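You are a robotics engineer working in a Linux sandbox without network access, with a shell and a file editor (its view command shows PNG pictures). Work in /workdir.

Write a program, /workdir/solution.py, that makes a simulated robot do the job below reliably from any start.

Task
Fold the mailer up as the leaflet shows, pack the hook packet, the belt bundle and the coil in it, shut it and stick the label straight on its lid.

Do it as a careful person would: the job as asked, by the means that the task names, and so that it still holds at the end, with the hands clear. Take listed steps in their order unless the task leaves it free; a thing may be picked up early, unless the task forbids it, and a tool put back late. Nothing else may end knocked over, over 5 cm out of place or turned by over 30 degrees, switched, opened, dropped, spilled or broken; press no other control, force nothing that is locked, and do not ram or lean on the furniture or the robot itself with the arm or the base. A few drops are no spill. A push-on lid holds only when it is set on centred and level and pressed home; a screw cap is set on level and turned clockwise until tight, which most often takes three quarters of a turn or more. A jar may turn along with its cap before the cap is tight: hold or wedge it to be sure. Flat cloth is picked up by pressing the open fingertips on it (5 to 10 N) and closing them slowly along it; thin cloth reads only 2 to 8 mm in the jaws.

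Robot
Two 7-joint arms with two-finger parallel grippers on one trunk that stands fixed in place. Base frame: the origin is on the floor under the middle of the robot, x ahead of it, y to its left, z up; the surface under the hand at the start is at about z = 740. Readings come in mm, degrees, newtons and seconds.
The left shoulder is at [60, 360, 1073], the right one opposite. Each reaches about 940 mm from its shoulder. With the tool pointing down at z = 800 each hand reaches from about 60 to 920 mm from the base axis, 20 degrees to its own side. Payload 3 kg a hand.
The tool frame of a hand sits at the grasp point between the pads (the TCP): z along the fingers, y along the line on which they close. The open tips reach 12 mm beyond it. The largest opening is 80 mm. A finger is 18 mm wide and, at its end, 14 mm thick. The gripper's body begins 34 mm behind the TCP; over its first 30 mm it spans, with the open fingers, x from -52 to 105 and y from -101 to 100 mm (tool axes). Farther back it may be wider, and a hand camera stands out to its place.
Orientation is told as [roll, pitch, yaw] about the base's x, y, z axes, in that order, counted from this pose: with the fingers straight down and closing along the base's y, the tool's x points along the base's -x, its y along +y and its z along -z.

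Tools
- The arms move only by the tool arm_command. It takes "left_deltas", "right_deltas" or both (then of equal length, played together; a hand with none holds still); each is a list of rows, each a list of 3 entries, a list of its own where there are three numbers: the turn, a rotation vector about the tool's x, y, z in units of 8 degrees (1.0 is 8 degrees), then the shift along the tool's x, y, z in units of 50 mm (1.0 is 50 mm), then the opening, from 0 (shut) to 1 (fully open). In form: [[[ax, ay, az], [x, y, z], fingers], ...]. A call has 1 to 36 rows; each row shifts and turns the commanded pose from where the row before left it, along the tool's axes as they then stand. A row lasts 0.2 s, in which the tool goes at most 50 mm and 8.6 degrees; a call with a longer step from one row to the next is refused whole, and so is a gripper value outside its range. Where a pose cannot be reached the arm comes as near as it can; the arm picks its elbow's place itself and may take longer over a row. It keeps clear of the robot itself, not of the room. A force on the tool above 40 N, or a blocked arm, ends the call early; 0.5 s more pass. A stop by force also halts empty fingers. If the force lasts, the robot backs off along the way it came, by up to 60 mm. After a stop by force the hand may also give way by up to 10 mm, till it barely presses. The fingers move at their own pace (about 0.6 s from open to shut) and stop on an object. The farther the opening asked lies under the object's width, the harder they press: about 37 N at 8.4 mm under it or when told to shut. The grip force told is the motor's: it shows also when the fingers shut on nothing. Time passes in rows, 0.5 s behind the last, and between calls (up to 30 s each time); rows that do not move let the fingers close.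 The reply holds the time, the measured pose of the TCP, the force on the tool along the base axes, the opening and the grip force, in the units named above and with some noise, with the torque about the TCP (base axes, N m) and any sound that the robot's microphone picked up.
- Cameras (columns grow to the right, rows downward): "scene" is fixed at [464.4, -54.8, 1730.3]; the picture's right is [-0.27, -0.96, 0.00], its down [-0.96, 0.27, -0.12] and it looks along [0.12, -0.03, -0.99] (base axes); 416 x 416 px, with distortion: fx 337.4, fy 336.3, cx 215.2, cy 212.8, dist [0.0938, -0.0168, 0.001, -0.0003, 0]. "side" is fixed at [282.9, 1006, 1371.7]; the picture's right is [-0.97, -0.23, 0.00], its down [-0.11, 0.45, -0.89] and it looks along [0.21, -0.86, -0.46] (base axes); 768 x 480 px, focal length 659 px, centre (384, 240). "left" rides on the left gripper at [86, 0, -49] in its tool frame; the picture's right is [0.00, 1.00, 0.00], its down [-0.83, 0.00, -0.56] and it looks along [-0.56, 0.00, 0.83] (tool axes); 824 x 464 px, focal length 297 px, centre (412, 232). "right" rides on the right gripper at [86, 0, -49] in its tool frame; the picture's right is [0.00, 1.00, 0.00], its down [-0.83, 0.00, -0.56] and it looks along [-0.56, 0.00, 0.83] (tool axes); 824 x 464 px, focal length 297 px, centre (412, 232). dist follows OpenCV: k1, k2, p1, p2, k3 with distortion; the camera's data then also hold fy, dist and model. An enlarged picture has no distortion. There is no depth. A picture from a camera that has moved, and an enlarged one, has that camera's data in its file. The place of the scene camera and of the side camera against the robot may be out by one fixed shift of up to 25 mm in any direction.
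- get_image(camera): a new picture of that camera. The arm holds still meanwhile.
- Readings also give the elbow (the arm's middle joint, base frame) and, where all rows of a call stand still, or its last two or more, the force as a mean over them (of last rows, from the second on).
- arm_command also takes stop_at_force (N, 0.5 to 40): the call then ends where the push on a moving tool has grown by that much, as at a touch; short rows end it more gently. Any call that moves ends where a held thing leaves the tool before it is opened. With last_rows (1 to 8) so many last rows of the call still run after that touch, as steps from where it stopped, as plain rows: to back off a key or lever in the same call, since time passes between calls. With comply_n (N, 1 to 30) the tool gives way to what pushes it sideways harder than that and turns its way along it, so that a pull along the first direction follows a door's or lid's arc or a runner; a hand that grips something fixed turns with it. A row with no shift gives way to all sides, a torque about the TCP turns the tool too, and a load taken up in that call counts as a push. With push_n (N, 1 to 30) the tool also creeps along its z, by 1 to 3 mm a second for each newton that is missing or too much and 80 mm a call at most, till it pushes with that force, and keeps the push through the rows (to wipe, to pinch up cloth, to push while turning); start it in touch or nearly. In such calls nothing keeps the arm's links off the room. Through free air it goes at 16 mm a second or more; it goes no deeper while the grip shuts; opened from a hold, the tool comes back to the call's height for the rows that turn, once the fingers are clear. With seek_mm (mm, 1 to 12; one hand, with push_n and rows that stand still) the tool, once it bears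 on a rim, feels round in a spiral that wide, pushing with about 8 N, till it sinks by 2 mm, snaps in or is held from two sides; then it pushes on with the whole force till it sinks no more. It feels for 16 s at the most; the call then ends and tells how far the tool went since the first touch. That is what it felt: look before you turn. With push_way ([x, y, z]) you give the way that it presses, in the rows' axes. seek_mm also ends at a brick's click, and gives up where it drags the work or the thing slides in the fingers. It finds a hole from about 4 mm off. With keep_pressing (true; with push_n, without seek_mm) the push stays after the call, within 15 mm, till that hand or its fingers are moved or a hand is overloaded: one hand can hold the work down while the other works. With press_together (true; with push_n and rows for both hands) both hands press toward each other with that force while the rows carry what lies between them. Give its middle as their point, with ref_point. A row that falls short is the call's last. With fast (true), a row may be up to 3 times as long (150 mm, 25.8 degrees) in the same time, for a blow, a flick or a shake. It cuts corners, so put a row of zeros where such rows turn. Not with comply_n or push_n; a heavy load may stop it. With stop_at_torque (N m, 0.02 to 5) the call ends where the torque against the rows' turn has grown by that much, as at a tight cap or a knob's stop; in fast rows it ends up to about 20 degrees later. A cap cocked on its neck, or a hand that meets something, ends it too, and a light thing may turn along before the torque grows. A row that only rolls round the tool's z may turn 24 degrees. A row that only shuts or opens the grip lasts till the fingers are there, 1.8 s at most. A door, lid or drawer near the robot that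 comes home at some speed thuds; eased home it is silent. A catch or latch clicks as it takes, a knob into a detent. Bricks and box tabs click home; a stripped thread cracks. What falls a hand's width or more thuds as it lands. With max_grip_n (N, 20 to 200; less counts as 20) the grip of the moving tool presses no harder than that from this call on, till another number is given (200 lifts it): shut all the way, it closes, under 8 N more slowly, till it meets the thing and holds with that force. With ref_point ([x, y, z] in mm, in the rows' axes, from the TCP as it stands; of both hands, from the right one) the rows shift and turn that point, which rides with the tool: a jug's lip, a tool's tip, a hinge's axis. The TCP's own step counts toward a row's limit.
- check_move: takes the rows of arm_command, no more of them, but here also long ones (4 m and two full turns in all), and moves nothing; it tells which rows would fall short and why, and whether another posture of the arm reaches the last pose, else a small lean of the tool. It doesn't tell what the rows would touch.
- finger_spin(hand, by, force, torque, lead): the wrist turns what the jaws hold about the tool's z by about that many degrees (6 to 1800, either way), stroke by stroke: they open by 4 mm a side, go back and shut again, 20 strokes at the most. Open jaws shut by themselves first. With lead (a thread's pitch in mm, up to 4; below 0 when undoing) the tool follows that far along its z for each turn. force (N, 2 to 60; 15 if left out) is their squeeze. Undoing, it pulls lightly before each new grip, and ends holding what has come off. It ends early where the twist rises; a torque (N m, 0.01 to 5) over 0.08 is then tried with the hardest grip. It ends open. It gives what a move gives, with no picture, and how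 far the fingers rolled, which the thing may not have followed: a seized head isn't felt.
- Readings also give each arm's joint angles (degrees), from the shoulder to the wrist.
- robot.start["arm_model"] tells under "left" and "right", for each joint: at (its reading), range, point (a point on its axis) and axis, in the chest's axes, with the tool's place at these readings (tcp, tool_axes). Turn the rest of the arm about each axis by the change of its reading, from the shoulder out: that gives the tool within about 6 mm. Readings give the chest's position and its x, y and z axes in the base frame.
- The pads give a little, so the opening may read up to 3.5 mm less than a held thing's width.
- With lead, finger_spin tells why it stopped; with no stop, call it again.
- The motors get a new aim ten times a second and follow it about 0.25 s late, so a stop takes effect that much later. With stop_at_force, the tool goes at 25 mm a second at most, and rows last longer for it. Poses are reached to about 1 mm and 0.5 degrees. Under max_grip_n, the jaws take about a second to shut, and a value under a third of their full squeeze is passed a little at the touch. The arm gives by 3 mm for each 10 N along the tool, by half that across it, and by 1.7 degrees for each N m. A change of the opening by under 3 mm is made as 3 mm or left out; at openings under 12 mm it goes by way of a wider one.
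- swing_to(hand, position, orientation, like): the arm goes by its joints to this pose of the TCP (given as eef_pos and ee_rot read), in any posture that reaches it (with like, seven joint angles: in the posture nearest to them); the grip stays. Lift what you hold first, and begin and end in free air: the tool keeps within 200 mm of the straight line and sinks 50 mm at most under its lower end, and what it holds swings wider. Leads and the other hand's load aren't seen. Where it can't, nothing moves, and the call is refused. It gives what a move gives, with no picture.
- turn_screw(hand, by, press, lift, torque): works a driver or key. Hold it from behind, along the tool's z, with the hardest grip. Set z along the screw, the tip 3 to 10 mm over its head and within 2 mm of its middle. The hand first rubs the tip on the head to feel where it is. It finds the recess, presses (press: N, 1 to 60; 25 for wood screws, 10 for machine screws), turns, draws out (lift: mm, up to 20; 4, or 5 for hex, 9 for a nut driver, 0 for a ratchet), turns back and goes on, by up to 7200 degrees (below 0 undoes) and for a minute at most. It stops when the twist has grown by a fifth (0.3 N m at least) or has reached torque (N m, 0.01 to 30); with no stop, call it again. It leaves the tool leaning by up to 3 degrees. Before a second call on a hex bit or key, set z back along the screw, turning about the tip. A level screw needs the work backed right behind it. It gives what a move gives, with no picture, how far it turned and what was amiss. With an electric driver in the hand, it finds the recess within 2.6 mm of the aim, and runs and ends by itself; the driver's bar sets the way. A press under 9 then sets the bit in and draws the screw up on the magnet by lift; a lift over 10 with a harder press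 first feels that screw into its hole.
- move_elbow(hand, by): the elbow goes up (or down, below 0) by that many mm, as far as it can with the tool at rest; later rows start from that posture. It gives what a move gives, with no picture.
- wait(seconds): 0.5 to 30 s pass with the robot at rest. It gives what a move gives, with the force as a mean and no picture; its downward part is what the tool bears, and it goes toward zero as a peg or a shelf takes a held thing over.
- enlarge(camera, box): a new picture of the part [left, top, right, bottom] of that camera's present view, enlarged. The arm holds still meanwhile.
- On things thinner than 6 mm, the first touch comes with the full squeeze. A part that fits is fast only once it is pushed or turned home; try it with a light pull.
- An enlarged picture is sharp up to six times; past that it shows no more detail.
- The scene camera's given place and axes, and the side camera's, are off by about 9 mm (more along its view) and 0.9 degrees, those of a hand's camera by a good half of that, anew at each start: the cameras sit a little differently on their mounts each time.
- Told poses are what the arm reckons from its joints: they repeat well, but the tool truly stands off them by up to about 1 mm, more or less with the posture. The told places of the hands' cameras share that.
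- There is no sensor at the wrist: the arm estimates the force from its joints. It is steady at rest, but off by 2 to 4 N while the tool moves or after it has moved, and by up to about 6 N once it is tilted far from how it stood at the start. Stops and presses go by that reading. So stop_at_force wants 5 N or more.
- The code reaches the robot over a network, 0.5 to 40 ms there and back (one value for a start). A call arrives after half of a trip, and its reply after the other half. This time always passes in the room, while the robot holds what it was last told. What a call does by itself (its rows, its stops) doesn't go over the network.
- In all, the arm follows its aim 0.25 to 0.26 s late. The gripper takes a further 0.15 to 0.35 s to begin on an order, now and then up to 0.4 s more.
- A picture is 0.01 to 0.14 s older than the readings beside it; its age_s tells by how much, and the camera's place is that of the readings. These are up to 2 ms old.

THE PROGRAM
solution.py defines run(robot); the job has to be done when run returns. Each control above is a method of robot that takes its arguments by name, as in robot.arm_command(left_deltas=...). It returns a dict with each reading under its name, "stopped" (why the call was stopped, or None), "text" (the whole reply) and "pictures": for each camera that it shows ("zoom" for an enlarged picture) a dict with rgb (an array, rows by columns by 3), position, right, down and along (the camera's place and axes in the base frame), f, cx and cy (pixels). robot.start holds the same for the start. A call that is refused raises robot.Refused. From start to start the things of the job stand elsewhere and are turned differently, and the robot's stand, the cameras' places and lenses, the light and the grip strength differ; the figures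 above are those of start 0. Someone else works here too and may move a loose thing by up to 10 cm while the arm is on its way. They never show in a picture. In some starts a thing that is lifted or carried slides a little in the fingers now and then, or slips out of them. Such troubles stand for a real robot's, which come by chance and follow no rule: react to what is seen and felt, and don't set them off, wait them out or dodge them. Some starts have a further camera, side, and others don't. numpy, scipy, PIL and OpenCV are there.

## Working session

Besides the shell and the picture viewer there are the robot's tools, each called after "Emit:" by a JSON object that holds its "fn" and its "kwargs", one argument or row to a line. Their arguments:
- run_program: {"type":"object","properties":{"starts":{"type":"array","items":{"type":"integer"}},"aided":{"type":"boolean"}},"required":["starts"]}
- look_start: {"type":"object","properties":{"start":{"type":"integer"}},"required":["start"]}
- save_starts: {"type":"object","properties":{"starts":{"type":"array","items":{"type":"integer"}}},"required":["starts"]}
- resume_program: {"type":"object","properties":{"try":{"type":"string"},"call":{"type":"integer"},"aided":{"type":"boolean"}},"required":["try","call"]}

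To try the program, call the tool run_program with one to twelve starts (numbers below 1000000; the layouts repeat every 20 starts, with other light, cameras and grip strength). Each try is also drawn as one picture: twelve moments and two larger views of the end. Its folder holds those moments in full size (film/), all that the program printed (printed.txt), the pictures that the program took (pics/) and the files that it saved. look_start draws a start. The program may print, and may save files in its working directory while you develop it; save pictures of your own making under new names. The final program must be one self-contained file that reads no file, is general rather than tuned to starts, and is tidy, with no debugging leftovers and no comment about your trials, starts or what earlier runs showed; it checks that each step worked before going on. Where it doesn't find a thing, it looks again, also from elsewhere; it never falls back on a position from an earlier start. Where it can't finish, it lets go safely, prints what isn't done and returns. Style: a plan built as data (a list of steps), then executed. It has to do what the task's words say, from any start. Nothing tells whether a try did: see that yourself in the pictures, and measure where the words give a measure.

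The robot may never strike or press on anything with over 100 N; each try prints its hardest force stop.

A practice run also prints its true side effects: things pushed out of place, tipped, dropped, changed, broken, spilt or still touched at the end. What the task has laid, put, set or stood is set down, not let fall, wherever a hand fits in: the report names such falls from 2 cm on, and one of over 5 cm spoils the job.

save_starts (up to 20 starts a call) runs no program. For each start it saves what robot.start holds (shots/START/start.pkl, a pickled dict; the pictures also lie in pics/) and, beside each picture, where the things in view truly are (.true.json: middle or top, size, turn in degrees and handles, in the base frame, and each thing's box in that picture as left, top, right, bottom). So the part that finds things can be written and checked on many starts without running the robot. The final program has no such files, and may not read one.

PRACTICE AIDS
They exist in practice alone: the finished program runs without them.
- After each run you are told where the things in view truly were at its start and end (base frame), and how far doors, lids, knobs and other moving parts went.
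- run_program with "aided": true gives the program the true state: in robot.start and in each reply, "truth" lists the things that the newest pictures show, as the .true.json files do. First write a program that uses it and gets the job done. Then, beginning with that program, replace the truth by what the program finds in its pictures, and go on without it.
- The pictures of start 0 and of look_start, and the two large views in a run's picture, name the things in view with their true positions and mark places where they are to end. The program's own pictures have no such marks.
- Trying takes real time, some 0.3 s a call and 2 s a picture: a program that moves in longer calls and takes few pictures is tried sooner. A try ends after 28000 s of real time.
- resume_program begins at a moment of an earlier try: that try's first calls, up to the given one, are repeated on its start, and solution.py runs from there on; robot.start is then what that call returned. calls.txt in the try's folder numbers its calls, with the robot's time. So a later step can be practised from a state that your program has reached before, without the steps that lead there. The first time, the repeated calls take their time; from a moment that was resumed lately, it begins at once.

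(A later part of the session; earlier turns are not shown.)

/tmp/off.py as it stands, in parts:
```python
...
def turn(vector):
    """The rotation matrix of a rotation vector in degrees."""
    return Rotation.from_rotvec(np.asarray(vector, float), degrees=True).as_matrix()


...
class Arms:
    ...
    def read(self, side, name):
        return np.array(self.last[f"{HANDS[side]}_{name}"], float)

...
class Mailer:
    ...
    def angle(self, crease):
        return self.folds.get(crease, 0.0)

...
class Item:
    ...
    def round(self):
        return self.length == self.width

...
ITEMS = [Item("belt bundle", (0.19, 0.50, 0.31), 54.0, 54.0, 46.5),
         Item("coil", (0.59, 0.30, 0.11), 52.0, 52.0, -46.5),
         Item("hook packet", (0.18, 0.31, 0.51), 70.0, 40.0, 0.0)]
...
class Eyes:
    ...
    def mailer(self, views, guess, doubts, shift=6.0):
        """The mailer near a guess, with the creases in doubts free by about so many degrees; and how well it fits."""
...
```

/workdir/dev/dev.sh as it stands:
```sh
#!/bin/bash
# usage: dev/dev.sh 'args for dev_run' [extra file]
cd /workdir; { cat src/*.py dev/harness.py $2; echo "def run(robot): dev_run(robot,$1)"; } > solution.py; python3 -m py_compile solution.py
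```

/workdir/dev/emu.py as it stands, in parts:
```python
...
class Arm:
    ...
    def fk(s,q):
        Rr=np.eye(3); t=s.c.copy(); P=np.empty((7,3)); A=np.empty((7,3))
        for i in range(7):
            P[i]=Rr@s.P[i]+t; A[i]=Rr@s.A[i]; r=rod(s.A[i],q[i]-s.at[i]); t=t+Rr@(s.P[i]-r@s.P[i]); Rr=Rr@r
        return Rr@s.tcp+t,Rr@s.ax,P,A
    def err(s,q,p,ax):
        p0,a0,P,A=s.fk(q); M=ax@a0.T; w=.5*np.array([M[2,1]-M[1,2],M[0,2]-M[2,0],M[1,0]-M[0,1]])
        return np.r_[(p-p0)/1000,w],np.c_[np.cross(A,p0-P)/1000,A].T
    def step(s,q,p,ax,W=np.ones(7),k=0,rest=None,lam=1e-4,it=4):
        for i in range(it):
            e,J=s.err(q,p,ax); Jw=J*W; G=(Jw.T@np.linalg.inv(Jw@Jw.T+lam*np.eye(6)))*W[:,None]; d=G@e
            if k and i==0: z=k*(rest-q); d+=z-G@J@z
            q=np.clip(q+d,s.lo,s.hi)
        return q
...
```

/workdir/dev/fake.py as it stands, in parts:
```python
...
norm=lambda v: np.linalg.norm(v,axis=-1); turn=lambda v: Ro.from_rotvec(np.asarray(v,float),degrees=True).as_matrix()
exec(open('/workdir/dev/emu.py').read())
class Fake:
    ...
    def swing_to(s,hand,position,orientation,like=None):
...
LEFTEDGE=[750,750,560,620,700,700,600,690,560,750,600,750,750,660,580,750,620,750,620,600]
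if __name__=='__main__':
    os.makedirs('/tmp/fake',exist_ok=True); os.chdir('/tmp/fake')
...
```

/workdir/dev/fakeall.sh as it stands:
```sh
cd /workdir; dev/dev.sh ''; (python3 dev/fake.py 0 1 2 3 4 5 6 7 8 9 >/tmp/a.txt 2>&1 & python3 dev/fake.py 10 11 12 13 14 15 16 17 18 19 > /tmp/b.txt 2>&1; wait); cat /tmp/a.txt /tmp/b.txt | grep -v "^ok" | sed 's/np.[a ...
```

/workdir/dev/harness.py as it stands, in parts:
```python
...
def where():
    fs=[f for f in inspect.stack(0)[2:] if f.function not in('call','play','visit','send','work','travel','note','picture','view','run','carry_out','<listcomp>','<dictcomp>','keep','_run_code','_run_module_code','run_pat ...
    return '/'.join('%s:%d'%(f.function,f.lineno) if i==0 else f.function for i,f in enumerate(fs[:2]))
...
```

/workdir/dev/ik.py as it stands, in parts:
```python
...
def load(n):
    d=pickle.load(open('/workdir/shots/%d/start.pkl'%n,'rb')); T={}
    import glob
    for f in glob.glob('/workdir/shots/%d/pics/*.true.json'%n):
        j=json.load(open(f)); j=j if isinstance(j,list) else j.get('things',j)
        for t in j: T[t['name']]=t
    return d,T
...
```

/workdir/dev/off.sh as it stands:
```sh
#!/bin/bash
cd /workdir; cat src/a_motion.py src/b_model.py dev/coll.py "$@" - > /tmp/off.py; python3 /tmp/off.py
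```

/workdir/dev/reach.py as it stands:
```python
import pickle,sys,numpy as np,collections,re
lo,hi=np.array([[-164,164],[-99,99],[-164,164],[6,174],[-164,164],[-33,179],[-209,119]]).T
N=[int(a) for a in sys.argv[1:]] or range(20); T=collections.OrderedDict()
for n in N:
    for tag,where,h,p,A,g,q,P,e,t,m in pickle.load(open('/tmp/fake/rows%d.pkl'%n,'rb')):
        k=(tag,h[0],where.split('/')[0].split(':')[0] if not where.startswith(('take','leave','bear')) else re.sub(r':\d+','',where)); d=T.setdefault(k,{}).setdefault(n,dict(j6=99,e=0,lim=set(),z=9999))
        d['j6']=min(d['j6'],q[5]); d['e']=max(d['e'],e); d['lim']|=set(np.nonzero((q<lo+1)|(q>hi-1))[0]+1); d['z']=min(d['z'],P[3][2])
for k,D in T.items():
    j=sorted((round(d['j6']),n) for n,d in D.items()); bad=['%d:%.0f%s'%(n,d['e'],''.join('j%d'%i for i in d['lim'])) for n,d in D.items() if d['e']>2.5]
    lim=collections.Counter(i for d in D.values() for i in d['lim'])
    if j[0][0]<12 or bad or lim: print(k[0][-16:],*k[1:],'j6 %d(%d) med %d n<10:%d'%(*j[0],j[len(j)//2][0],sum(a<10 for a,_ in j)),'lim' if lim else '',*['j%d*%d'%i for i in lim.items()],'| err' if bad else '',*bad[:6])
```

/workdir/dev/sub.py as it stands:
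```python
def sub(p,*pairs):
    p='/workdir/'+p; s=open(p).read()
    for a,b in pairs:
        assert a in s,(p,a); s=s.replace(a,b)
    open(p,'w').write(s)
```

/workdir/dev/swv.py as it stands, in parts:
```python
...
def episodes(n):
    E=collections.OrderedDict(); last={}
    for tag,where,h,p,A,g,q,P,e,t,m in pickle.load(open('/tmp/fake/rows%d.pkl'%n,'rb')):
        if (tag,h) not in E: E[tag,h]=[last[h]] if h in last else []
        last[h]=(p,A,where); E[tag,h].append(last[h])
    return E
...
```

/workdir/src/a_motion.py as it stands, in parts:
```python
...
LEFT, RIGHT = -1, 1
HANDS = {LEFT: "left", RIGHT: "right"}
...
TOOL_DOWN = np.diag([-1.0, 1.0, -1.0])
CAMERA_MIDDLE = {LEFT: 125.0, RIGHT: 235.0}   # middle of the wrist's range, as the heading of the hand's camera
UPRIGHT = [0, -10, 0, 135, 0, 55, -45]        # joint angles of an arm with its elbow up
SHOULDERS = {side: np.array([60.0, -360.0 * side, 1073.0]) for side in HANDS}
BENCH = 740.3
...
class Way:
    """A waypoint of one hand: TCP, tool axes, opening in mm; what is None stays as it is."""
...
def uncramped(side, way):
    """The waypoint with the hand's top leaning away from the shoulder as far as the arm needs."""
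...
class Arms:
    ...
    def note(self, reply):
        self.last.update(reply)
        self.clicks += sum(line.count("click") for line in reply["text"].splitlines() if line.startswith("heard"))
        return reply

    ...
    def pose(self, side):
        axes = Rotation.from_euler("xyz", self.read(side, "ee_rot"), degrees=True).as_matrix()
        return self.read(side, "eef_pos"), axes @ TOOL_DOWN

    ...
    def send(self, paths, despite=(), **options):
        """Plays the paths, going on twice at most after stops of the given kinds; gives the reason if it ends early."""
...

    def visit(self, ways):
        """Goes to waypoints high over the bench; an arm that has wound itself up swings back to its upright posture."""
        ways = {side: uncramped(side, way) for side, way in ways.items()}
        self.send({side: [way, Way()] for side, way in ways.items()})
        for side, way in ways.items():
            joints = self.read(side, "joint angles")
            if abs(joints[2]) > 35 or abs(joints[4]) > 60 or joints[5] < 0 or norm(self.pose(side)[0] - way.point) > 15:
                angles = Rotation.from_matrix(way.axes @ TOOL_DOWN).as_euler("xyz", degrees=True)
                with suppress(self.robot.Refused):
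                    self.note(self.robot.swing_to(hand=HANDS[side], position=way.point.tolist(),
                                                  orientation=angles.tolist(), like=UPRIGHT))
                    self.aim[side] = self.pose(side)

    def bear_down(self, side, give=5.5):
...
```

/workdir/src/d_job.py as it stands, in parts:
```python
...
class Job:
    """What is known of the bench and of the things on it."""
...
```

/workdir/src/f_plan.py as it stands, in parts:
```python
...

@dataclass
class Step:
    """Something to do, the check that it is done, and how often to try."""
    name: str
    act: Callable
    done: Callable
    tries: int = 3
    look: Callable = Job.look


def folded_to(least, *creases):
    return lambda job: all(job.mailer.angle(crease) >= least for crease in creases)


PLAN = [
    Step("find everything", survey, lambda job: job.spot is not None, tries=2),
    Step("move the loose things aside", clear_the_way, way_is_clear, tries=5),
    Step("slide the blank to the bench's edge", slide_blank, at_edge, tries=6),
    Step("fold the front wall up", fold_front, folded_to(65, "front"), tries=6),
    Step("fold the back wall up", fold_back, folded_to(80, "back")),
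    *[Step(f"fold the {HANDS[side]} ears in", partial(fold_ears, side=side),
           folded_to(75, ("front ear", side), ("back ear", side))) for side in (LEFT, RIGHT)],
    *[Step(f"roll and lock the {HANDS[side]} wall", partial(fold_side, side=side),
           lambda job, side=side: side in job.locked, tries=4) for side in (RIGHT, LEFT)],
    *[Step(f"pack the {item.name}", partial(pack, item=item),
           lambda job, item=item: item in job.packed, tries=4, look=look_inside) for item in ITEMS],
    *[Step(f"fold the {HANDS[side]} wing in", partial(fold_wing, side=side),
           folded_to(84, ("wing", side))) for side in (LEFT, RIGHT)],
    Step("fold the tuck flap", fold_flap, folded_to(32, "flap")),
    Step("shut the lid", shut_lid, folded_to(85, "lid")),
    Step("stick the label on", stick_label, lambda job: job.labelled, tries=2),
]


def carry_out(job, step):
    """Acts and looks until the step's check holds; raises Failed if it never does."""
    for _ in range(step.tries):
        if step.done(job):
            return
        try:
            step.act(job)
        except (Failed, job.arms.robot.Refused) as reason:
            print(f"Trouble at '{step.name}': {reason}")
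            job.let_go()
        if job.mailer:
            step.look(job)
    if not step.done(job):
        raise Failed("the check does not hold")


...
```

```bash
cd /workdir && bash dev/fakeall.sh 2>&1 | cut -c1-400 | head -60
```

```text
1;0  686 spot ((460), -10);1;1  687 spot ((460), -10);1;2  693 spot ((460), -10);1;3  707 spot ((460), -10);1;4  668 spot ((460), -10);1;5  695 spot ((460), -10);1;6  718 spot ((460), -10);1;7  719 spot ((460), -10);1;8  700 spot ((460), -10);1;9  692 spot ((460), -10);1;10  704 spot ((460), -10);1;11  691 spot ((460), 50);1;12  679 spot ((460), -10);1;13  712 spot ((460), -10);1;14  723 spot ((46
ose things aside l pick j6 -7(15) med 4 n<10:16 lim j4*1 | err 13:6j4
ose things aside l clear_the_way j6 -2(4) med 1 n<10:17 lim j4*1 
ose things aside l leave/clear_the_way j6 -2(4) med 1 n<10:17  
the bench's edge l slide_blank j6 -5(14) med 3 n<10:17  | err 3:5
the bench's edge r slide_blank j6 -7(8) med 6 n<10:12  
he front wall up l lift_front j6 -2(2) med 16 n<10:5  
he front wall up r lift_front j6 -20(13) med 15 n<10:3  
he front wall up r fold_front j6 -20(13) med 17 n<10:3 lim j3*1 | err 17:7j3
the back wall up r take/lift_wing j6 5(10) med 21 n<10:1  
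the back wall up r lift_wing j6 -13(10) med 6 n<10:16 lim j3*1 | err 10:373j3
the back wall up r leave/lift_wing j6 -12(10) med 25 n<10:2  
the back wall up r fold_back j6 8(15) med 14 n<10:3  
the left ears in r take/hold_front j6 -18(7) med -8 n<10:20  
the left ears in r hold_front j6 -33(13) med -7 n<10:20 lim j6*1 | err 10:10 13:43j6
the left ears in l push_ear j6 -31(16) med 1 n<10:20 lim j7*16 | err 0:168j7 1:147j7 2:36j7 3:117j7 4:167j7 5:69j7
the left ears in r leave/fold_ears j6 -33(13) med 12 n<10:9 lim j6*1 | err 13:85j6
the left ears in r views j6 -33(13) med 20 n<10:1 lim j6*1 j7*1 | err 13:778j6j7
he right ears in l take/hold_front j6 -6(1) med -1 n<10:18  
he right ears in l hold_front j6 -33(7) med -1 n<10:16 lim j6*1 | err 7:62j6 10:7
he right ears in r push_ear j6 -27(7) med 0 n<10:18 lim j7*10 | err 0:169j7 3:196j7 6:109j7 10:209j7 13:174j7 14:142j7
he right ears in l leave/fold_ears j6 -33(7) med 12 n<10:2 lim j6*1 | err 7:81j6
he right ears in l views j6 -33(7) med 22 n<10:1 lim j6*1 j7*1 | err 7:781j6j7
k the right wall l take/hold_front j6 -6(7) med 1 n<10:17  
k the right wall l hold_front j6 -33(7) med 2 n<10:14 lim j6*1 | err 7:62j6
k the right wall r roll_side j6 10(2) med 18 n<10:0  
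k the right wall l roll_side j6 -33(7) med 12 n<10:4 lim j6*1 | err 7:17j6
k the right wall l fold_side j6 -33(7) med 12 n<10:4 lim j6*1 | err 7:12j6
k the right wall l leave/fold_side j6 -33(7) med 12 n<10:4 lim j6*1 | err 7:79j6
k the right wall l views j6 -33(7) med 22 n<10:1 lim j6*1 j7*1 | err 7:781j6j7
ck the left wall r take/hold_front j6 -20(3) med -9 n<10:20  | err 8:15
ck the left wall r hold_front j6 -11(7) med -6 n<10:20  
ck the left wall r roll_side j6 -1(6) med 10 n<10:10  
ck the left wall r fold_side j6 8(6) med 12 n<10:4  
ck the left wall r leave/fold_side j6 8(6) med 12 n<10:4  
 the belt bundle l pick j6 -3(13) med 10 n<10:10  
 the belt bundle l pack j6 3(13) med 12 n<10:8  
pack the coil l pick j6 -14(15) med 13 n<10:7 lim j4*1 | err 15:9j4
pack the coil l pack j6 -2(15) med 13 n<10:7 lim j4*1 
 the hook packet l pick j6 -11(8) med 12 n<10:8 lim j4*1 | err 8:106j4
 the hook packet l pack j6 -2(8) med 13 n<10:6 lim j4*1 | err 8:68j4
the left wing in r take/hold_front j6 -12(5) med -4 n<10:20  
the left wing in r hold_front j6 -7(3) med -4 n<10:20  
the left wing in r leave/fold_wing j6 3(2) med 9 n<10:13  
he right wing in l take/hold_side j6 -27(11) med -19 n<10:20 lim j7*1 | err 7:258j7
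he right wing in l hold_side j6 -27(11) med -19 n<10:19 lim j7*1 | err 7:21j7
he right wing in l leave/fold_wing j6 -27(11) med -19 n<10:19 lim j7*1 | err 7:11j7
he right wing in l views j6 -16(11) med -9 n<10:19  
ld the tuck flap l take/hold_side j6 -27(11) med -19 n<10:20  
ld the tuck flap l hold_side j6 -27(11) med -19 n<10:20  
ld the tuck flap r fold_flap j6 -24(8) med 14 n<10:5  
ld the tuck flap l leave/fold_flap j6 -27(11) med -19 n<10:20  
ld the tuck flap l views j6 -16(11) med -9 n<10:20  
shut the lid l take/hold_side j6 -27(11) med -19 n<10:20  
shut the lid l hold_side j6 -27(11) med -19 n<10:20  
shut the lid r shut_lid j6 -21(19) med 4 n<10:14  | err 19:5
shut the lid l leave/shut_lid j6 -27(11) med -19 n<10:20  
shut the lid l shut_lid j6 -15(11) med -8 n<10:20 lim j4*1 | err 11:17j4
ick the label on r views j6 -33(3) med 39 n<10:6 lim j5*6 j6*6 j7*6 j3*2 j2*1 | err 3:762j5j6j7 5:762j5j6j7 8:747j3j5j6j7 13:1019j2j5j6j7 17:762j5j6j7 19:746j3j5j6j7
ick the label on r peel_label j6 -33(8) med 3 n<10:14 lim j7*5 j1*1 j4*1 j6*2 | err 3:161j7 5:206j7 6:308j7 8:179j1j4j6 12:138j6 17:54j7
```

```bash
cd /workdir && cat > dev/post.py <<'E'
import pickle,sys,numpy as np,collections,re
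from multiprocessing import Pool
from scipy.spatial.transform import Rotation as Ro
norm=lambda v: np.linalg.norm(v,axis=-1); turn=lambda v: Ro.from_rotvec(np.asarray(v,float),degrees=True).as_matrix()
exec(open('/workdir/dev/emu.py').read()); ARM={h:Arm(h) for h in('left','right')}
I=lambda v:str(np.round(v).astype(int).tolist()).replace(' ','')
def swivel(h,q):
    P=ARM[h].fk(q)[2]; a=P[5]-P[1]; a/=norm(a); up=np.array([0,0,1.])-a[2]*a; up/=norm(up); out=np.cross(up,a)*(1 if h=='left' else -1); e=P[3]-P[1]
    return np.degrees(np.arctan2(e@out,e@up))
def near(h,p,A,like):
    a=ARM[h]; best=None; like=np.radians(like)
    for q7 in np.radians([-170,-90,0,90]):
        q=like.copy(); q[6]=q7; p0,A0=a.fk(q)[:2]; r=Ro.from_matrix(A@A0.T).as_rotvec(degrees=True)
        if norm(r)>130: continue
        for k in np.linspace(.1,1,10): q=a.step(q,p0+k*(p-p0),turn(k*r)@A0,it=2)
        for k in range(20): q=a.step(q,p,A,k=.5,rest=like,it=2)
        c=norm(q-like)+norm(a.err(q,p,A)[0])*100
        if best is None or c<best[0]: best=(c,q)
    return best[1]
def episodes(n):
    E=collections.OrderedDict(); last={}; cnt=collections.Counter()
    for tag,where,h,p,A,g,q,P,e,t,m in pickle.load(open('/tmp/fake/rows%d.pkl'%n,'rb')):
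        look='look' in where and 'views' in where or 'visit' in where
        if not look and last.get(h) and last[h][3]: cnt[h]+=1
        k=(tag,h,cnt[h])
        if k not in E: E[k]=[last[h]] if h in last else []
        last[h]=(p,A,where,look); E[k].append(last[h])
    return E
def mirror(h,q): return np.array(q,float)*([1,1,1,1,1,1,1] if h=='left' else [-1,1,-1,1,-1,1,1])
def trial(h,ep,like):
    a=ARM[h]; q=near(h,*ep[0][:2],mirror(h,like)); R=dict(j6=99,err=0,step=0,sw=99,sx=-99,q0=np.degrees(q),at='',lim=set())
    for p,A,w,look in ep:
        q1=a.step(q,p,A,it=3); d=np.degrees(abs(q1-q)[[1,3,4,5]].max()); q=q1; s=swivel(h,q)
        if not look:
            e=norm(a.err(q,p,A)[0])*1000
            if e>max(R['err'],3): R['at']=w; R['lim']=set(np.nonzero((q<a.lo+.01)|(q>a.hi-.01))[0]+1)
            R['err']=max(R['err'],e); R['j6']=min(R['j6'],np.degrees(q[5])); R['sw']=min(R['sw'],s); R['sx']=max(R['sx'],s); R['step']=max(R['step'],d)
    return R
LIKES=[[0,-10,0,135,0,55,-45],[75,35,-80,135,20,65,-45],[65,60,-80,135,45,85,-45]]
def job(a):
    n,pat=a
    return [(k[:2],n,[trial(k[1],ep,l) for l in LIKES]) for k,ep in episodes(n).items() if len(ep)>=30 and not k[0].startswith('find') and re.search(pat,k[0]+' '+k[1])]
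if __name__=='__main__':
    T=collections.OrderedDict(); pat=sys.argv[1]
    for r in Pool(2).map(job,[(int(n),pat) for n in sys.argv[2:] or range(20)]):
        for k,n,R in r: T.setdefault(k,[]).append((n,R))
    pickle.dump(T,open('/tmp/post.pkl','wb'))
    for k,L in T.items():
        o='%14s %s'%(k[0][-14:],k[1][0])
        for i in range(len(LIKES)):
            R=[r[i] for n,r in L]; bad=[(n,r[i]) for n,r in L if r[i]['err']>3]
            o+=' | j6 %3d/%3d st %2d/%2d sw %3d..%3d E%d%s'%(min(r['j6'] for r in R),np.median([r['j6'] for r in R]),max(r['step'] for r in R),np.median([r['step'] for r in R]),min(r['sw'] for r in R),max(r['sx'] for r in R),len(bad),''.join('j%d'%j for j in sorted(set().union(*[r['lim'] for n,r in bad]))))
        print(o)
E
time python3 dev/post.py . 0 2 3 7 8 10 11 13 15 17; python3 - <<'E'
import pickle,numpy as np
T=pickle.load(open('/tmp/post.pkl','rb'))
for h in('left','right'): print([np.round(r['q0']).astype(int).tolist() for r in T['fold the left ears in',h][0][1]])
E
```

```text
e things aside l | j6  -7/ -2 st 19/ 7 sw  -9..  7 E1j4 | j6  11/ 34 st 31/ 6 sw -60.. 11 E0 | j6  36/ 56 st  6/ 5 sw -81..-31 E0
e bench's edge l | j6  -1/  4 st 25/11 sw  -5.. 23 E0 | j6  12/ 27 st 27/ 9 sw -77.. -5 E1 | j6  19/ 49 st 18/ 6 sw -95..-15 E0
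e bench's edge r | j6  -7/  5 st 51/11 sw -12.. 20 E0 | j6   7/ 20 st 65/11 sw -22.. 58 E3j3j4 | j6  21/ 45 st 16/ 6 sw  16.. 80 E0
 front wall up l | j6  -2/  7 st  6/ 5 sw  -4.. 15 E0 | j6  41/ 46 st  5/ 4 sw -71..-34 E0 | j6  55/ 60 st  4/ 4 sw -87..-52 E0
 front wall up r | j6  10/ 16 st 38/14 sw -10.. 41 E0 | j6 -17/ -9 st 20/17 sw -57.. 56 E6j3 | j6  36/ 42 st  8/ 7 sw  22.. 76 E0
e back wall up r | j6   0/  0 st 25/20 sw  -5..  8 E0 | j6 -12/ 10 st 27/19 sw -36.. 44 E3j3 | j6  33/ 34 st  7/ 6 sw  29.. 67 E0
e back wall up l | j6  53/ 54 st  9/ 7 sw -12..  6 E0 | j6  65/ 66 st 29/ 7 sw -42.. -2 E1 | j6  78/ 81 st  8/ 6 sw -53..-27 E0
e left ears in r | j6 -33/-10 st 47/17 sw  -2.. 45 E3j6 | j6 -33/-15 st 47/14 sw -17.. 45 E1j6 | j6  32/ 36 st  8/ 8 sw  36.. 68 E0
e left ears in l | j6 -33/ -1 st 36/30 sw -42.. 19 E8j6j7 | j6  15/ 17 st 14/ 9 sw -48..-18 E0 | j6  37/ 39 st  9/ 7 sw -73..-39 E0
 right ears in l | j6 -33/ -2 st 66/33 sw  -2.. 29 E3 | j6  27/ 31 st 12/ 8 sw -42..-16 E0 | j6  48/ 52 st  9/ 7 sw -64..-40 E0
 right ears in r | j6  -2/  0 st 31/25 sw -16.. 17 E8j7 | j6 -22/-12 st 38/21 sw -17.. 57 E5j3j7 | j6  -8/  0 st 20/16 sw   8.. 68 E1j7
the right wall l | j6 -33/ -2 st 66/33 sw  -2.. 38 E3 | j6  27/ 31 st 12/ 8 sw -42..-16 E0 | j6  48/ 52 st  9/ 7 sw -64..-39 E0
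the right wall r | j6  13/ 17 st  7/ 7 sw  -3..  8 E0 | j6   1/  9 st  7/ 5 sw   9.. 46 E0 | j6  -1/  8 st  6/ 5 sw  26.. 68 E0
 the left wall r | j6 -33/ -9 st 37/10 sw  -1.. 46 E2j6 | j6 -16/-15 st 23/14 sw  -9.. 45 E0 | j6  23/ 28 st  8/ 8 sw  39.. 68 E0
 the left wall l | j6  11/ 15 st  7/ 7 sw  -4..  2 E0 | j6  31/ 42 st  8/ 5 sw -42..-18 E0 | j6  51/ 59 st  5/ 4 sw -63..-39 E0
he belt bundle l | j6  -2/  3 st 15/10 sw  -5..  5 E0 | j6  14/ 30 st  9/ 8 sw -43..-12 E0 | j6  43/ 53 st  7/ 6 sw -61..-39 E0
 pack the coil l | j6 -11/ 10 st  7/ 5 sw  -9..  2 E1j4 | j6  16/ 35 st  7/ 6 sw -54..-17 E0 | j6  47/ 53 st  5/ 5 sw -69..-39 E0
he hook packet l | j6 -11/  9 st  9/ 6 sw -10..  2 E1j4 | j6  22/ 31 st 10/ 6 sw -49.. -7 E0 | j6  42/ 54 st  6/ 4 sw -65..-35 E0
e left wing in r | j6 -33/ -9 st 37/10 sw  -1.. 45 E2j6 | j6 -16/-15 st 23/14 sw  -9.. 45 E0 | j6  27/ 36 st  8/ 8 sw  39.. 68 E0
e left wing in l | j6  49/ 49 st  7/ 7 sw   0..  8 E0 | j6  54/ 55 st  8/ 7 sw -42..-15 E0 | j6  68/ 71 st  5/ 5 sw -61..-30 E0
 right wing in l | j6 -26/-18 st  6/ 6 sw -30..  1 E0 | j6  28/ 29 st  6/ 5 sw -69..-35 E0 | j6  43/ 43 st  5/ 4 sw -84..-53 E0
 right wing in r | j6  49/ 49 st  7/ 7 sw  -1.. 11 E0 | j6  18/ 24 st  6/ 5 sw  26.. 80 E0 | j6  24/ 31 st  5/ 5 sw  49.. 94 E10j2
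 the tuck flap l | j6 -26/-18 st  6/ 6 sw -30..  1 E0 | j6  28/ 29 st  6/ 5 sw -69..-35 E0 | j6  43/ 43 st  5/ 4 sw -84..-53 E0
 the tuck flap r | j6  13/ 13 st 22/22 sw  -6..  7 E0 | j6  26/ 26 st 15/15 sw   7.. 44 E0 | j6  44/ 44 st 10/10 sw  28.. 67 E0
  shut the lid l | j6 -26/-18 st 14/12 sw -30..  1 E1j4 | j6  29/ 29 st 12/10 sw -69..-35 E0 | j6  43/ 43 st 10/ 9 sw -84..-53 E0
  shut the lid r | j6  10/ 10 st 21/21 sw  -5..  8 E0 | j6  24/ 24 st 12/12 sw  13.. 46 E0 | j6  46/ 46 st  9/ 8 sw  32.. 67 E0
k the label on r | j6 -33/-22 st 42/23 sw -127.. 25 E4j2j3j5j6j7 | j6 -21/  8 st 17/15 sw -52.. 52 E5j3 | j6  40/ 43 st 11/ 9 sw  27.. 83 E1j4
[[11, -12, -2, 137, 17, 54, -91], [117, 31, -115, 134, 46, 68, -112], [106, 47, -110, 132, 58, 81, -120]]
[[13, -10, 3, 135, 18, 52, -85], [-85, 41, 107, 134, -31, 57, -48], [-76, 62, 105, 132, -51, 70, -35]]
real	3m57.603s
user	6m36.949s
sys	0m0.369s
```

```bash
cd /workdir
python3 - <<'E'
import sys; sys.path.insert(0,'dev')
from sub import sub
sub('src/a_motion.py',
("""UPRIGHT = [0, -10, 0, 135, 0, 55, -45]        # joint angles of an arm with its elbow up
""","""ELBOW_UP = (10, -10, 0, 135, 15, 55, -45)     # joint angles of either arm as it looks at the work place
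ELBOW_OUT = (-70, 60, 90, 135, -45, 80, -45)
ELBOW_IN = (85, 35, -85, 135, 30, 65, -45)
"""),
('''    def visit(self, ways):
        """Goes to waypoints high over the bench; an arm that has wound itself up swings back to its upright posture."""
        ways = {side: uncramped(side, way) for side, way in ways.items()}
        self.send({side: [way, Way()] for side, way in ways.items()})
        for side, way in ways.items():
            joints = self.read(side, "joint angles")
            if abs(joints[2]) > 35 or abs(joints[4]) > 60 or joints[5] < 0 or norm(self.pose(side)[0] - way.point) > 15:
                angles = Rotation.from_matrix(way.axes @ TOOL_DOWN).as_euler("xyz", degrees=True)
                with suppress(self.robot.Refused):
                    self.note(self.robot.swing_to(hand=HANDS[side], position=way.point.tolist(),
                                                  orientation=angles.tolist(), like=UPRIGHT))
                    self.aim[side] = self.pose(side)
''','''    def swing(self, side, posture):
        """Goes to the hand's aim by the joints, in the posture nearest to the given one."""
        point, axes = self.aim[side]
        angles = Rotation.from_matrix(axes @ TOOL_DOWN).as_euler("xyz", degrees=True)
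        with suppress(self.robot.Refused):
            self.note(self.robot.swing_to(hand=HANDS[side], position=point.tolist(),
                                          orientation=angles.tolist(), like=list(posture)))

    def settle(self, postures):
        """Puts the elbows where the wrists will stay well bent in the work to come."""
        for side, posture in postures.items():
            if abs(self.read(side, "joint angles") - posture)[:6].max() > 35:
                self.swing(side, posture)

    def visit(self, ways):
        """Goes to waypoints high over the bench; an arm that has wound itself up swings there anew."""
        ways = {side: uncramped(side, way) for side, way in ways.items()}
        self.send({side: [way, Way()] for side, way in ways.items()})
        for side, way in ways.items():
            if norm(self.pose(side)[0] - way.point) > 15:
                self.aim[side] = (way.point, way.axes)
                self.swing(side, ELBOW_UP)
                self.aim[side] = self.pose(side)
'''))
s=open('src/f_plan.py').read()
a=s.index('@dataclass'); b=s.index('def carry_out')
s=s[:a]+'''@dataclass
class Step:
    """Something to do, the check that it is done, the arms' postures for it, and how often to try."""
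    name: str
    act: Callable
    done: Callable
    postures: dict
    tries: int = 3
    look: Callable = Job.look


def folded_to(least, *creases):
    return lambda job: all(job.mailer.angle(crease) >= least for crease in creases)


BOTH_OUT = {LEFT: ELBOW_OUT, RIGHT: ELBOW_OUT}
PLAN = [
    Step("find everything", survey, lambda job: job.spot is not None, {}, tries=2),
    Step("move the loose things aside", clear_the_way, way_is_clear, {LEFT: ELBOW_OUT}, tries=5),
    Step("slide the blank to the bench's edge", slide_blank, at_edge, BOTH_OUT, tries=6),
    Step("fold the front wall up", fold_front, folded_to(65, "front"), BOTH_OUT, tries=6),
    Step("fold the back wall up", fold_back, folded_to(80, "back"), {LEFT: ELBOW_UP, RIGHT: ELBOW_OUT}),
    *[Step(f"fold the {HANDS[side]} ears in", partial(fold_ears, side=side),
           folded_to(75, ("front ear", side), ("back ear", side)), {side: ELBOW_IN, -side: ELBOW_OUT})
      for side in (LEFT, RIGHT)],
    *[Step(f"roll and lock the {HANDS[side]} wall", partial(fold_side, side=side),
           lambda job, side=side: side in job.locked, {side: ELBOW_UP, -side: ELBOW_OUT}, tries=4)
      for side in (RIGHT, LEFT)],
    *[Step(f"pack the {item.name}", partial(pack, item=item),
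           lambda job, item=item: item in job.packed, {LEFT: ELBOW_OUT}, tries=4, look=look_inside)
      for item in ITEMS],
    Step("fold the left wing in", partial(fold_wing, side=LEFT), folded_to(84, ("wing", LEFT)),
         {LEFT: ELBOW_UP, RIGHT: ELBOW_OUT}),
    Step("fold the right wing in", partial(fold_wing, side=RIGHT), folded_to(84, ("wing", RIGHT)),
         {LEFT: ELBOW_IN, RIGHT: ELBOW_UP}),
    Step("fold the tuck flap", fold_flap, folded_to(32, "flap"), {LEFT: ELBOW_IN, RIGHT: ELBOW_OUT}),
    Step("shut the lid", shut_lid, folded_to(85, "lid"), {LEFT: ELBOW_IN, RIGHT: ELBOW_OUT}),
    Step("stick the label on", stick_label, lambda job: job.labelled, {RIGHT: ELBOW_OUT}, tries=2),
]


'''+s[b:].replace("            step.act(job)\n","            job.arms.settle(step.postures)\n            step.act(job)\n")
open('src/f_plan.py','w').write(s)
sub('dev/harness.py',("'call','play','visit',","'call','play','visit','swing',"))
E
cat > dev/reach.py <<'E'
import pickle,sys,numpy as np,collections,re
lo,hi=np.array([[-164,164],[-99,99],[-164,164],[6,174],[-164,164],[-33,179],[-209,119]]).T
N=[int(a) for a in sys.argv[1:]] or range(20); T=collections.OrderedDict()
for n in N:
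    for tag,where,h,p,A,g,q,P,e,t,m in pickle.load(open('/tmp/fake/rows%d.pkl'%n,'rb')):
        k=(tag,h[0]); d=T.setdefault(k,{}).setdefault(n,dict(j6=99,e=0,lim=set(),z=9999,y=999,mg=99,at='',mj=0))
        if e>d['e']: d['at']=where.split('/')[0]
        mg=np.minimum(q-lo,hi-q)
        if mg.min()<d['mg']: d['mg']=mg.min(); d['mj']=mg.argmin()+1
        d['j6']=min(d['j6'],q[5]); d['e']=max(d['e'],e); d['z']=min(d['z'],P[3][2]); d['y']=min(d['y'],abs(P[3][1]))
for k,D in T.items():
    j=sorted((round(d['j6']),n) for n,d in D.items()); bad=['%d:%.0f j%d %s'%(n,d['e'],d['mj'],d['at']) for n,d in D.items() if d['e']>2.5]
    mg=min((d['mg'],d['mj'],n) for n,d in D.items())
    print('%14s'%k[0][-14:],k[1],'j6 %d(%d) med %d'%(*j[0],j[len(j)//2][0]),'margin %d j%d(%d)'%mg,'elbow z%d y%d'%(min(d['z'] for d in D.values()),min(d['y'] for d in D.values())),'| err' if bad else '',*bad[:4])
E
sed -i 's/ | grep -v "^ok" | sed.*python3 dev\/reach.py/ | grep -v -e "^ok" -e "robot time" -e "^1$"; python3 dev\/reach.py/' dev/fakeall.sh; bash dev/fakeall.sh 2>&1 | cut -c1-200
```

```text
ind everything l j6 47(0) med 47 margin 12 j4(9) elbow z1366 y313 
ind everything r j6 47(0) med 48 margin 31 j4(15) elbow z1359 y291 
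e things aside l j6 6(10) med 34 margin 4 j4(13) elbow z1112 y252 
e things aside r j6 48(17) med 56 margin 31 j4(15) elbow z1368 y311 
e bench's edge l j6 9(8) med 25 margin 0 j3(8) elbow z1092 y128 | err 8:29 j3 slide_blank:1038 14:48 j4 slide_blank:1040
e bench's edge r j6 15(13) med 50 margin 0 j2(8) elbow z986 y248 | err 8:7 j2 views:877
 front wall up l j6 25(4) med 40 margin 12 j2(2) elbow z1129 y268 
 front wall up r j6 -19(7) med 44 margin 0 j3(7) elbow z1055 y84 | err 7:3 j3 fold_front:1210 17:14 j3 fold_front:1210
e back wall up r j6 -13(7) med 33 margin 0 j3(7) elbow z1134 y99 | err 7:318 j3 lift_wing:1231
e back wall up l j6 53(1) med 55 margin 22 j4(15) elbow z1133 y315 
e left ears in r j6 -15(7) med 21 margin 11 j4(7) elbow z1136 y216 
e left ears in l j6 12(9) med 15 margin 13 j4(9) elbow z1224 y71 
 right ears in l j6 35(1) med 37 margin 10 j4(12) elbow z1155 y502 
 right ears in r j6 7(9) med 12 margin 18 j4(10) elbow z1205 y62 
the right wall l j6 23(10) med 30 margin 10 j4(12) elbow z1134 y489 
the right wall r j6 15(2) med 18 margin 19 j4(10) elbow z1270 y152 
 the left wall r j6 22(16) med 25 margin 18 j4(10) elbow z1188 y317 
 the left wall l j6 11(9) med 16 margin 19 j4(10) elbow z1324 y241 
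he belt bundle l j6 32(3) med 39 margin 10 j2(13) elbow z1067 y384 
he belt bundle r j6 62(2) med 67 margin 37 j4(10) elbow z1246 y491 
 pack the coil l j6 54(19) med 67 margin 0 j2(2) elbow z1028 y396 | err 2:3 j2 views:877 13:5 j2 views:877
 pack the coil r j6 62(2) med 67 margin 37 j4(10) elbow z1246 y491 
he hook packet l j6 43(15) med 74 margin 0 j2(3) elbow z1003 y403 | err 3:4 j2 views:877 6:4 j2 views:877 7:4 j2 views:877 8:5 j2 views:877
he hook packet r j6 62(2) med 67 margin 37 j4(10) elbow z1246 y491 
e left wing in r j6 25(2) med 30 margin 18 j4(10) elbow z1198 y314 
e left wing in l j6 49(11) med 50 margin 33 j4(11) elbow z1301 y320 
 right wing in l j6 28(0) med 28 margin 12 j4(11) elbow z1132 y74 
 right wing in r j6 50(0) med 50 margin 33 j4(0) elbow z1309 y312 
 the tuck flap l j6 28(0) med 28 margin 12 j4(11) elbow z1126 y75 
 the tuck flap r j6 42(0) med 42 margin 36 j4(15) elbow z1215 y347 
  shut the lid l j6 28(3) med 29 margin 6 j4(11) elbow z1112 y77 
  shut the lid r j6 35(0) med 35 margin 28 j4(8) elbow z1154 y297 
k the label on r j6 0(10) med 33 margin 0 j3(2) elbow z1105 y155 | err 2:42 j3 lay_label:1533 8:23 j4 lay_label:1532 10:42 j3 lay_label:1533 14:42 j3 lay_label:1533
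k the label on l j6 60(19) med 61 margin 24 j1(8) elbow z1375 y237 
```

```bash
cd /workdir && cat > dev/tr.py <<'E'
import pickle,sys,re,numpy as np
n,h,pat=sys.argv[1:4]; k=int(sys.argv[4]) if len(sys.argv)>4 else 1000
I=lambda v:str(np.round(v).astype(int).tolist()).replace(' ','')
R=[r for r in pickle.load(open('/tmp/fake/rows%s.pkl'%n,'rb')) if r[2][0]==h and re.search(pat,r[0])]; c=0
for i,(tag,where,h,p,A,g,q,P,e,t,m) in enumerate(R):
    c+=1
    if i==0 or i+1==len(R) or R[i+1][1]!=where or c>=k:
        c=0; print(where[:26],I(p),'cam%d lean%d'%(np.degrees(np.arctan2(A[1,0],A[0,0])),np.degrees(np.arccos(-A[2,2]))),I(q),'elb',I(P[3]),'e%.0f'%e if e>2 else '')
E
python3 dev/tr.py 7 r 'front wall' 10 | head -20; echo; python3 dev/tr.py 2 r label 10 | head -24; echo; python3 dev/tr.py 8 l slide 14;  echo; python3 dev/tr.py 14 l slide 14
```

```text
lift_front:1187/fold_front [497,-218,1041] cam-89 lean13 [-97,36,115,140,-25,54,-55] elb [114,-527,1348] 
lift_front:1187/fold_front [400,-78,920] cam-89 lean8 [-83,10,120,152,-24,26,-32] elb [133,-364,1391] 
lift_front:1187/fold_front [371,-36,765] cam-89 lean9 [-104,-27,159,147,25,2,-57] elb [139,-162,1321] 
lift_front:1188/fold_front [377,-36,753] cam-89 lean10 [-107,-29,161,146,25,1,-58] elb [150,-156,1312] 
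lift_front:1190/fold_front [376,-36,810] cam-89 lean19 [-79,-26,137,152,24,-1,-51] elb [77,-161,1331] 
lift_front:1192/fold_front [376,-36,820] cam-89 lean40 [-59,-42,129,155,33,-14,-43] elb [-13,-111,1272] 
lift_front:1192/fold_front [376,-36,824] cam-89 lean48 [-53,-51,128,155,39,-17,-39] elb [-54,-99,1233] 
lift_front:1193/fold_front [387,-36,815] cam-89 lean48 [-57,-52,130,153,37,-19,-39] elb [-39,-89,1227] 
lift_front:1194/fold_front [376,-36,801] cam-89 lean48 [-57,-53,132,153,38,-19,-37] elb [-46,-86,1216] 
lift_front:1194/fold_front [362,-36,786] cam-89 lean48 [-56,-55,135,153,40,-19,-35] elb [-56,-84,1205] 
lift_front:1194/fold_front [360,-36,784] cam-89 lean48 [-56,-56,135,153,40,-19,-34] elb [-58,-84,1203] 
fold_front:1210 [408,-36,801] cam-89 lean12 [-100,-23,150,146,16,7,-54] elb [135,-180,1335] 
fold_front:1210 [448,-36,796] cam-89 lean26 [-129,-32,164,118,28,57,-75] elb [224,-193,1301] e2
fold_front:1210 [459,-36,790] cam-89 lean38 [-133,-39,164,106,30,73,-77] elb [254,-183,1267] 
fold_front:1212 [423,-36,802] cam-89 lean2 [-113,-23,158,137,24,25,-66] elb [165,-196,1335] 
fold_front:1212 [410,-36,802] cam-89 lean10 [-102,-23,151,145,18,9,-56] elb [139,-184,1336] 
leave:333/fold_front [410,-36,802] cam-89 lean10 [-102,-23,151,145,18,9,-56] elb [139,-184,1336] 
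leave:334/fold_front [398,-36,871] cam-89 lean10 [-83,-10,130,148,1,18,-44] elb [110,-245,1374] 
views:877/look [515,-225,1047] cam-89 lean14 [-98,31,114,137,-18,53,-61] elb [115,-502,1362] 

views:877/peel_label [501,-244,1037] cam-92 lean12 [-89,55,108,138,-45,66,-40] elb [144,-602,1275] 
views:877/peel_label [517,-345,934] cam-122 lean3 [-89,40,92,139,-52,60,-17] elb [147,-557,1318] 
peel_label:1517/stick_labe [502,-314,851] cam-122 lean30 [-69,24,72,149,-101,37,32] elb [188,-472,1352] 
peel_label:1518/stick_labe [513,-321,831] cam-122 lean30 [-64,29,66,147,-105,40,33] elb [208,-493,1332] 
peel_label:1518/stick_labe [522,-327,851] cam-122 lean30 [-67,26,69,146,-101,38,30] elb [196,-485,1343] 
peel_label:1518/stick_labe [525,-328,852] cam-122 lean30 [-67,26,69,146,-101,38,29] elb [195,-485,1343] 
peel_label:1519/stick_labe [510,-319,842] cam-122 lean30 [-66,27,68,148,-103,39,33] elb [199,-484,1341] 
peel_label:1519/stick_labe [501,-313,836] cam-122 lean30 [-65,27,68,149,-104,40,35] elb [201,-484,1340] 
peel_label:1520/stick_labe [520,-325,904] cam-122 lean30 [-86,13,89,149,-85,29,20] elb [147,-429,1380] 
peel_label:1520/stick_labe [519,-325,945] cam-122 lean30 [-104,22,108,151,-80,37,12] elb [113,-470,1376] 
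lay_label:1532/stick_label [447,-30,931] cam-89 lean45 [-80,-4,123,143,-92,26,37] elb [116,-280,1385] 
lay_label:1533/stick_label [436,-30,865] cam-89 lean45 [-83,-20,126,140,-101,17,57] elb [106,-200,1354] 
lay_label:1533/stick_label [432,-30,842] cam-89 lean27 [-98,-20,137,142,-65,6,17] elb [139,-206,1350] 
lay_label:1533/stick_label [437,-30,834] cam-89 lean6 [-123,-19,164,133,16,34,-62] elb [175,-223,1346] e4
lay_label:1535/stick_label [449,-30,833] cam-89 lean5 [-123,-20,164,131,17,35,-63] elb [180,-219,1342] 
lay_label:1536/stick_label [449,-30,821] cam-89 lean5 [-123,-22,164,131,18,33,-64] elb [184,-212,1336] 
lay_label:1537/stick_label [439,-30,823] cam-89 lean5 [-123,-21,164,133,18,33,-63] elb [180,-215,1340] 
lay_label:1537/stick_label [429,-30,824] cam-89 lean5 [-122,-20,164,134,18,32,-63] elb [175,-217,1343] 
lay_label:1538/stick_label [429,-30,873] cam-89 lean5 [-120,-13,161,135,13,38,-59] elb [156,-246,1363] 
lay_label:1541/stick_label [428,-30,844] cam-152 lean1 [-110,-17,153,137,18,30,2] elb [151,-219,1353] 
lay_label:1541/stick_label [428,-30,822] cam-179 lean0 [-106,-21,151,137,24,26,25] elb [148,-197,1342] 
lay_label:1541/stick_label [449,-30,822] cam-179 lean0 [-108,-23,151,134,24,27,23] elb [157,-191,1335] 
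lay_label:1541/stick_label [473,-30,822] cam-179 lean0 [-110,-25,151,130,25,29,21] elb [167,-186,1327] 
lay_label:1541/stick_label [495,-30,822] cam-179 lean0 [-113,-28,151,127,25,31,20] elb [177,-181,1320] 

slide_blank:1030 [483,39,1033] cam89 lean13 [-59,33,98,130,-30,51,-33] elb [215,458,1343] 

slide_blank:1030 [583,179,1039] cam92 lean13 [-67,42,93,122,-35,60,-45] elb [216,521,1310] 
slide_blank:1030 [482,133,792] cam156 lean0 [-23,32,45,136,-51,29,40] elb [284,393,1309] 
slide_blank:1030 [482,133,761] cam156 lean0 [-19,36,40,134,-56,27,44] elb [303,388,1289] 
slide_blank:1034 [483,130,753] cam156 lean0 [-18,38,38,133,-57,27,45] elb [309,385,1283] 
slide_blank:1038 [409,197,753] cam156 lean0 [-22,28,34,149,-66,17,50] elb [272,397,1318] 
slide_blank:1038 [324,196,753] cam174 lean0 [-15,23,28,158,-82,11,88] elb [254,371,1336] 
slide_blank:1038 [308,174,753] cam-177 lean0 [-11,23,30,158,-83,11,101] elb [255,358,1335] 
slide_blank:1040 [303,179,862] cam-177 lean3 [-91,23,117,169,-41,33,66] elb [131,451,1378] 
views:877/look [467,292,1042] cam92 lean13 [-98,66,113,143,-49,73,-42] elb [97,644,1230] 
views:877/look [471,295,1047] cam90 lean13 [-98,67,113,142,-49,74,-44] elb [98,645,1227] 
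slide_blank:1030 [631,197,866] cam3 lean0 [-51,71,80,112,-76,73,-119] elb [315,544,1161] /workdir/dev/tr.py:8: RuntimeWarning: invalid value encountered in arccos
  c=0; print(where[:26],I(p),'cam%d lean%d'%(np.degrees(np.arctan2(A[1,0],A[0,0])),np.degrees(np.arccos(-A[2,2]))),I(q),'elb',I(P[3]),'e%.0f'%e if e>2 else '')
Traceback (most recent call last):
  File "/workdir/dev/tr.py", line 8, in <module>
    c=0; print(where[:26],I(p),'cam%d lean%d'%(np.degrees(np.arctan2(A[1,0],A[0,0])),np.degrees(np.arccos(-A[2,2]))),I(q),'elb',I(P[3]),'e%.0f'%e if e>2 else '')
                               ~~~~~~~~~~~~~~^~~~~~~~~~~~~~~~~~~~~~~~~~~~~~~~~~~~~~~~~~~~~~~~~~~~~~~~~~~~~~~~~~~~~~~
ValueError: cannot convert float NaN to integer
/workdir/dev/tr.py:8: RuntimeWarning: invalid value encountered in arccos
  c=0; print(where[:26],I(p),'cam%d lean%d'%(np.degrees(np.arctan2(A[1,0],A[0,0])),np.degrees(np.arccos(-A[2,2]))),I(q),'elb',I(P[3]),'e%.0f'%e if e>2 else '')
Traceback (most recent call last):
  File "/workdir/dev/tr.py", line 8, in <module>
    c=0; print(where[:26],I(p),'cam%d lean%d'%(np.degrees(np.arctan2(A[1,0],A[0,0])),np.degrees(np.arccos(-A[2,2]))),I(q),'elb',I(P[3]),'e%.0f'%e if e>2 else '')
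                               ~~~~~~~~~~~~~~^~~~~~~~~~~~~~~~~~~~~~~~~~~~~~~~~~~~~~~~~~~~~~~~~~~~~~~~~~~~~~~~~~~~~~~
ValueError: cannot convert float NaN to integer
```

View /workdir/start0/pics/000_side.png

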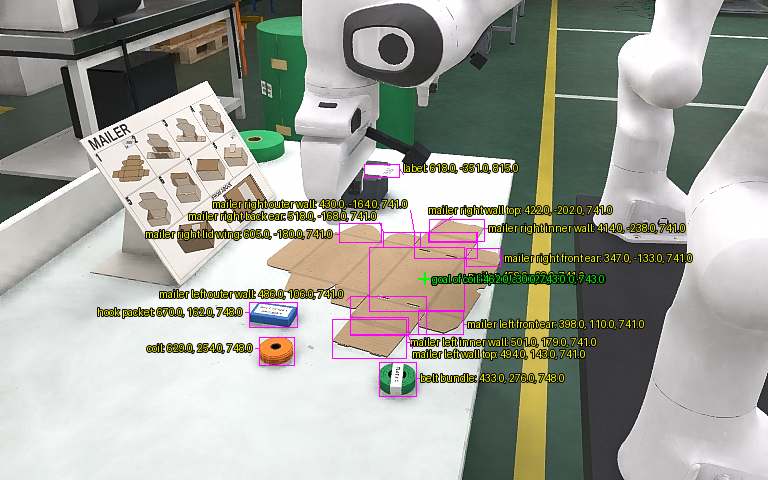

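```bash
cd /workdir && ls runs/076_start0 runs/076_start0/film | head -50; sed -i 's/np.arccos(-A\[2,2\])/np.arccos(min(1,-A[2,2]))/' dev/tr.py; python3 dev/tr.py 9 r 'right ears' 12
```

```text
runs/076_start0:
calls.txt
film
film.png
log.txt
moves.pkl
pics
printed.txt
s0.pkl
s1.pkl
s10.pkl
s11.pkl
s12.pkl
s13.pkl
s14.pkl
s15.pkl
s2.pkl
s3.pkl
s4.pkl
s5.pkl
s6.pkl
s7.pkl
s8.pkl
s9.pkl
solution.py
v

runs/076_start0/film:
00_0s.png
01_39s.png
02_76s.png
03_104s.png
04_157s.png
05_197s.png
06_285s.png
07_358s.png
08_501s.png
09_622s.png
10_812s.png
11_885s.png
hook_back_ear:1305/fold_ea [520,-34,1043] cam-93 lean14 [108,4,-76,124,22,49,-68] elb [123,-296,1387] 
hook_back_ear:1305/fold_ea [531,-27,958] cam-175 lean30 [93,21,-65,126,68,49,-23] elb [127,-209,1355] 
hook_back_ear:1305/fold_ea [541,-20,872] cam109 lean47 [76,34,-52,125,98,62,34] elb [175,-163,1307] 
hook_back_ear:1305/fold_ea [543,48,768] cam89 lean49 [70,50,-40,113,114,62,43] elb [206,-111,1226] 
hook_back_ear:1306/fold_ea [489,65,768] cam89 lean50 [75,46,-38,119,118,59,40] elb [177,-109,1246] 
hook_back_ear:1306/fold_ea [489,65,768] cam89 lean50 [75,46,-38,119,118,59,40] elb [177,-109,1246] 
hook_back_ear:1308/fold_ea [495,-19,868] cam89 lean50 [79,28,-50,132,102,59,42] elb [161,-182,1327] 
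fold_ears:1338 [454,-5,879] cam157 lean13 [103,28,-61,132,60,39,21] elb [90,-166,1334] 
fold_ears:1338 [440,0,882] cam179 lean0 [108,31,-64,130,42,44,15] elb [70,-153,1326] 
push_ear:1328/fold_ears [405,16,790] cam179 lean0 [101,39,-49,130,55,35,10] elb [74,-111,1283] 
push_ear:1329/fold_ears [463,89,789] cam179 lean3 [92,48,-45,112,56,41,12] elb [109,-86,1243] 
push_ear:1329/fold_ears [448,103,789] cam179 lean3 [94,48,-45,112,56,41,14] elb [100,-84,1243] 
push_ear:1331/fold_ears [467,12,869] cam179 lean2 [100,34,-58,125,47,43,10] elb [93,-139,1311] 
push_ear:1328/fold_ears [533,16,797] cam179 lean28 [92,51,-44,121,60,7,7] elb [105,-76,1227] 
push_ear:1329/fold_ears [500,86,791] cam179 lean6 [89,49,-44,110,54,36,13] elb [122,-84,1235] 
push_ear:1329/fold_ears [513,102,789] cam179 lean6 [86,52,-43,105,53,39,14] elb [134,-79,1222] 
push_ear:1331/fold_ears [496,13,871] cam179 lean6 [97,35,-55,124,46,37,10] elb [101,-134,1306] 
views:877/look [516,-28,1020] cam-103 lean12 [93,5,-60,125,20,46,-56] elb [127,-285,1384] 
views:877/look [520,-35,1047] cam-90 lean13 [92,1,-60,124,17,49,-68] elb [129,-308,1388] 
```

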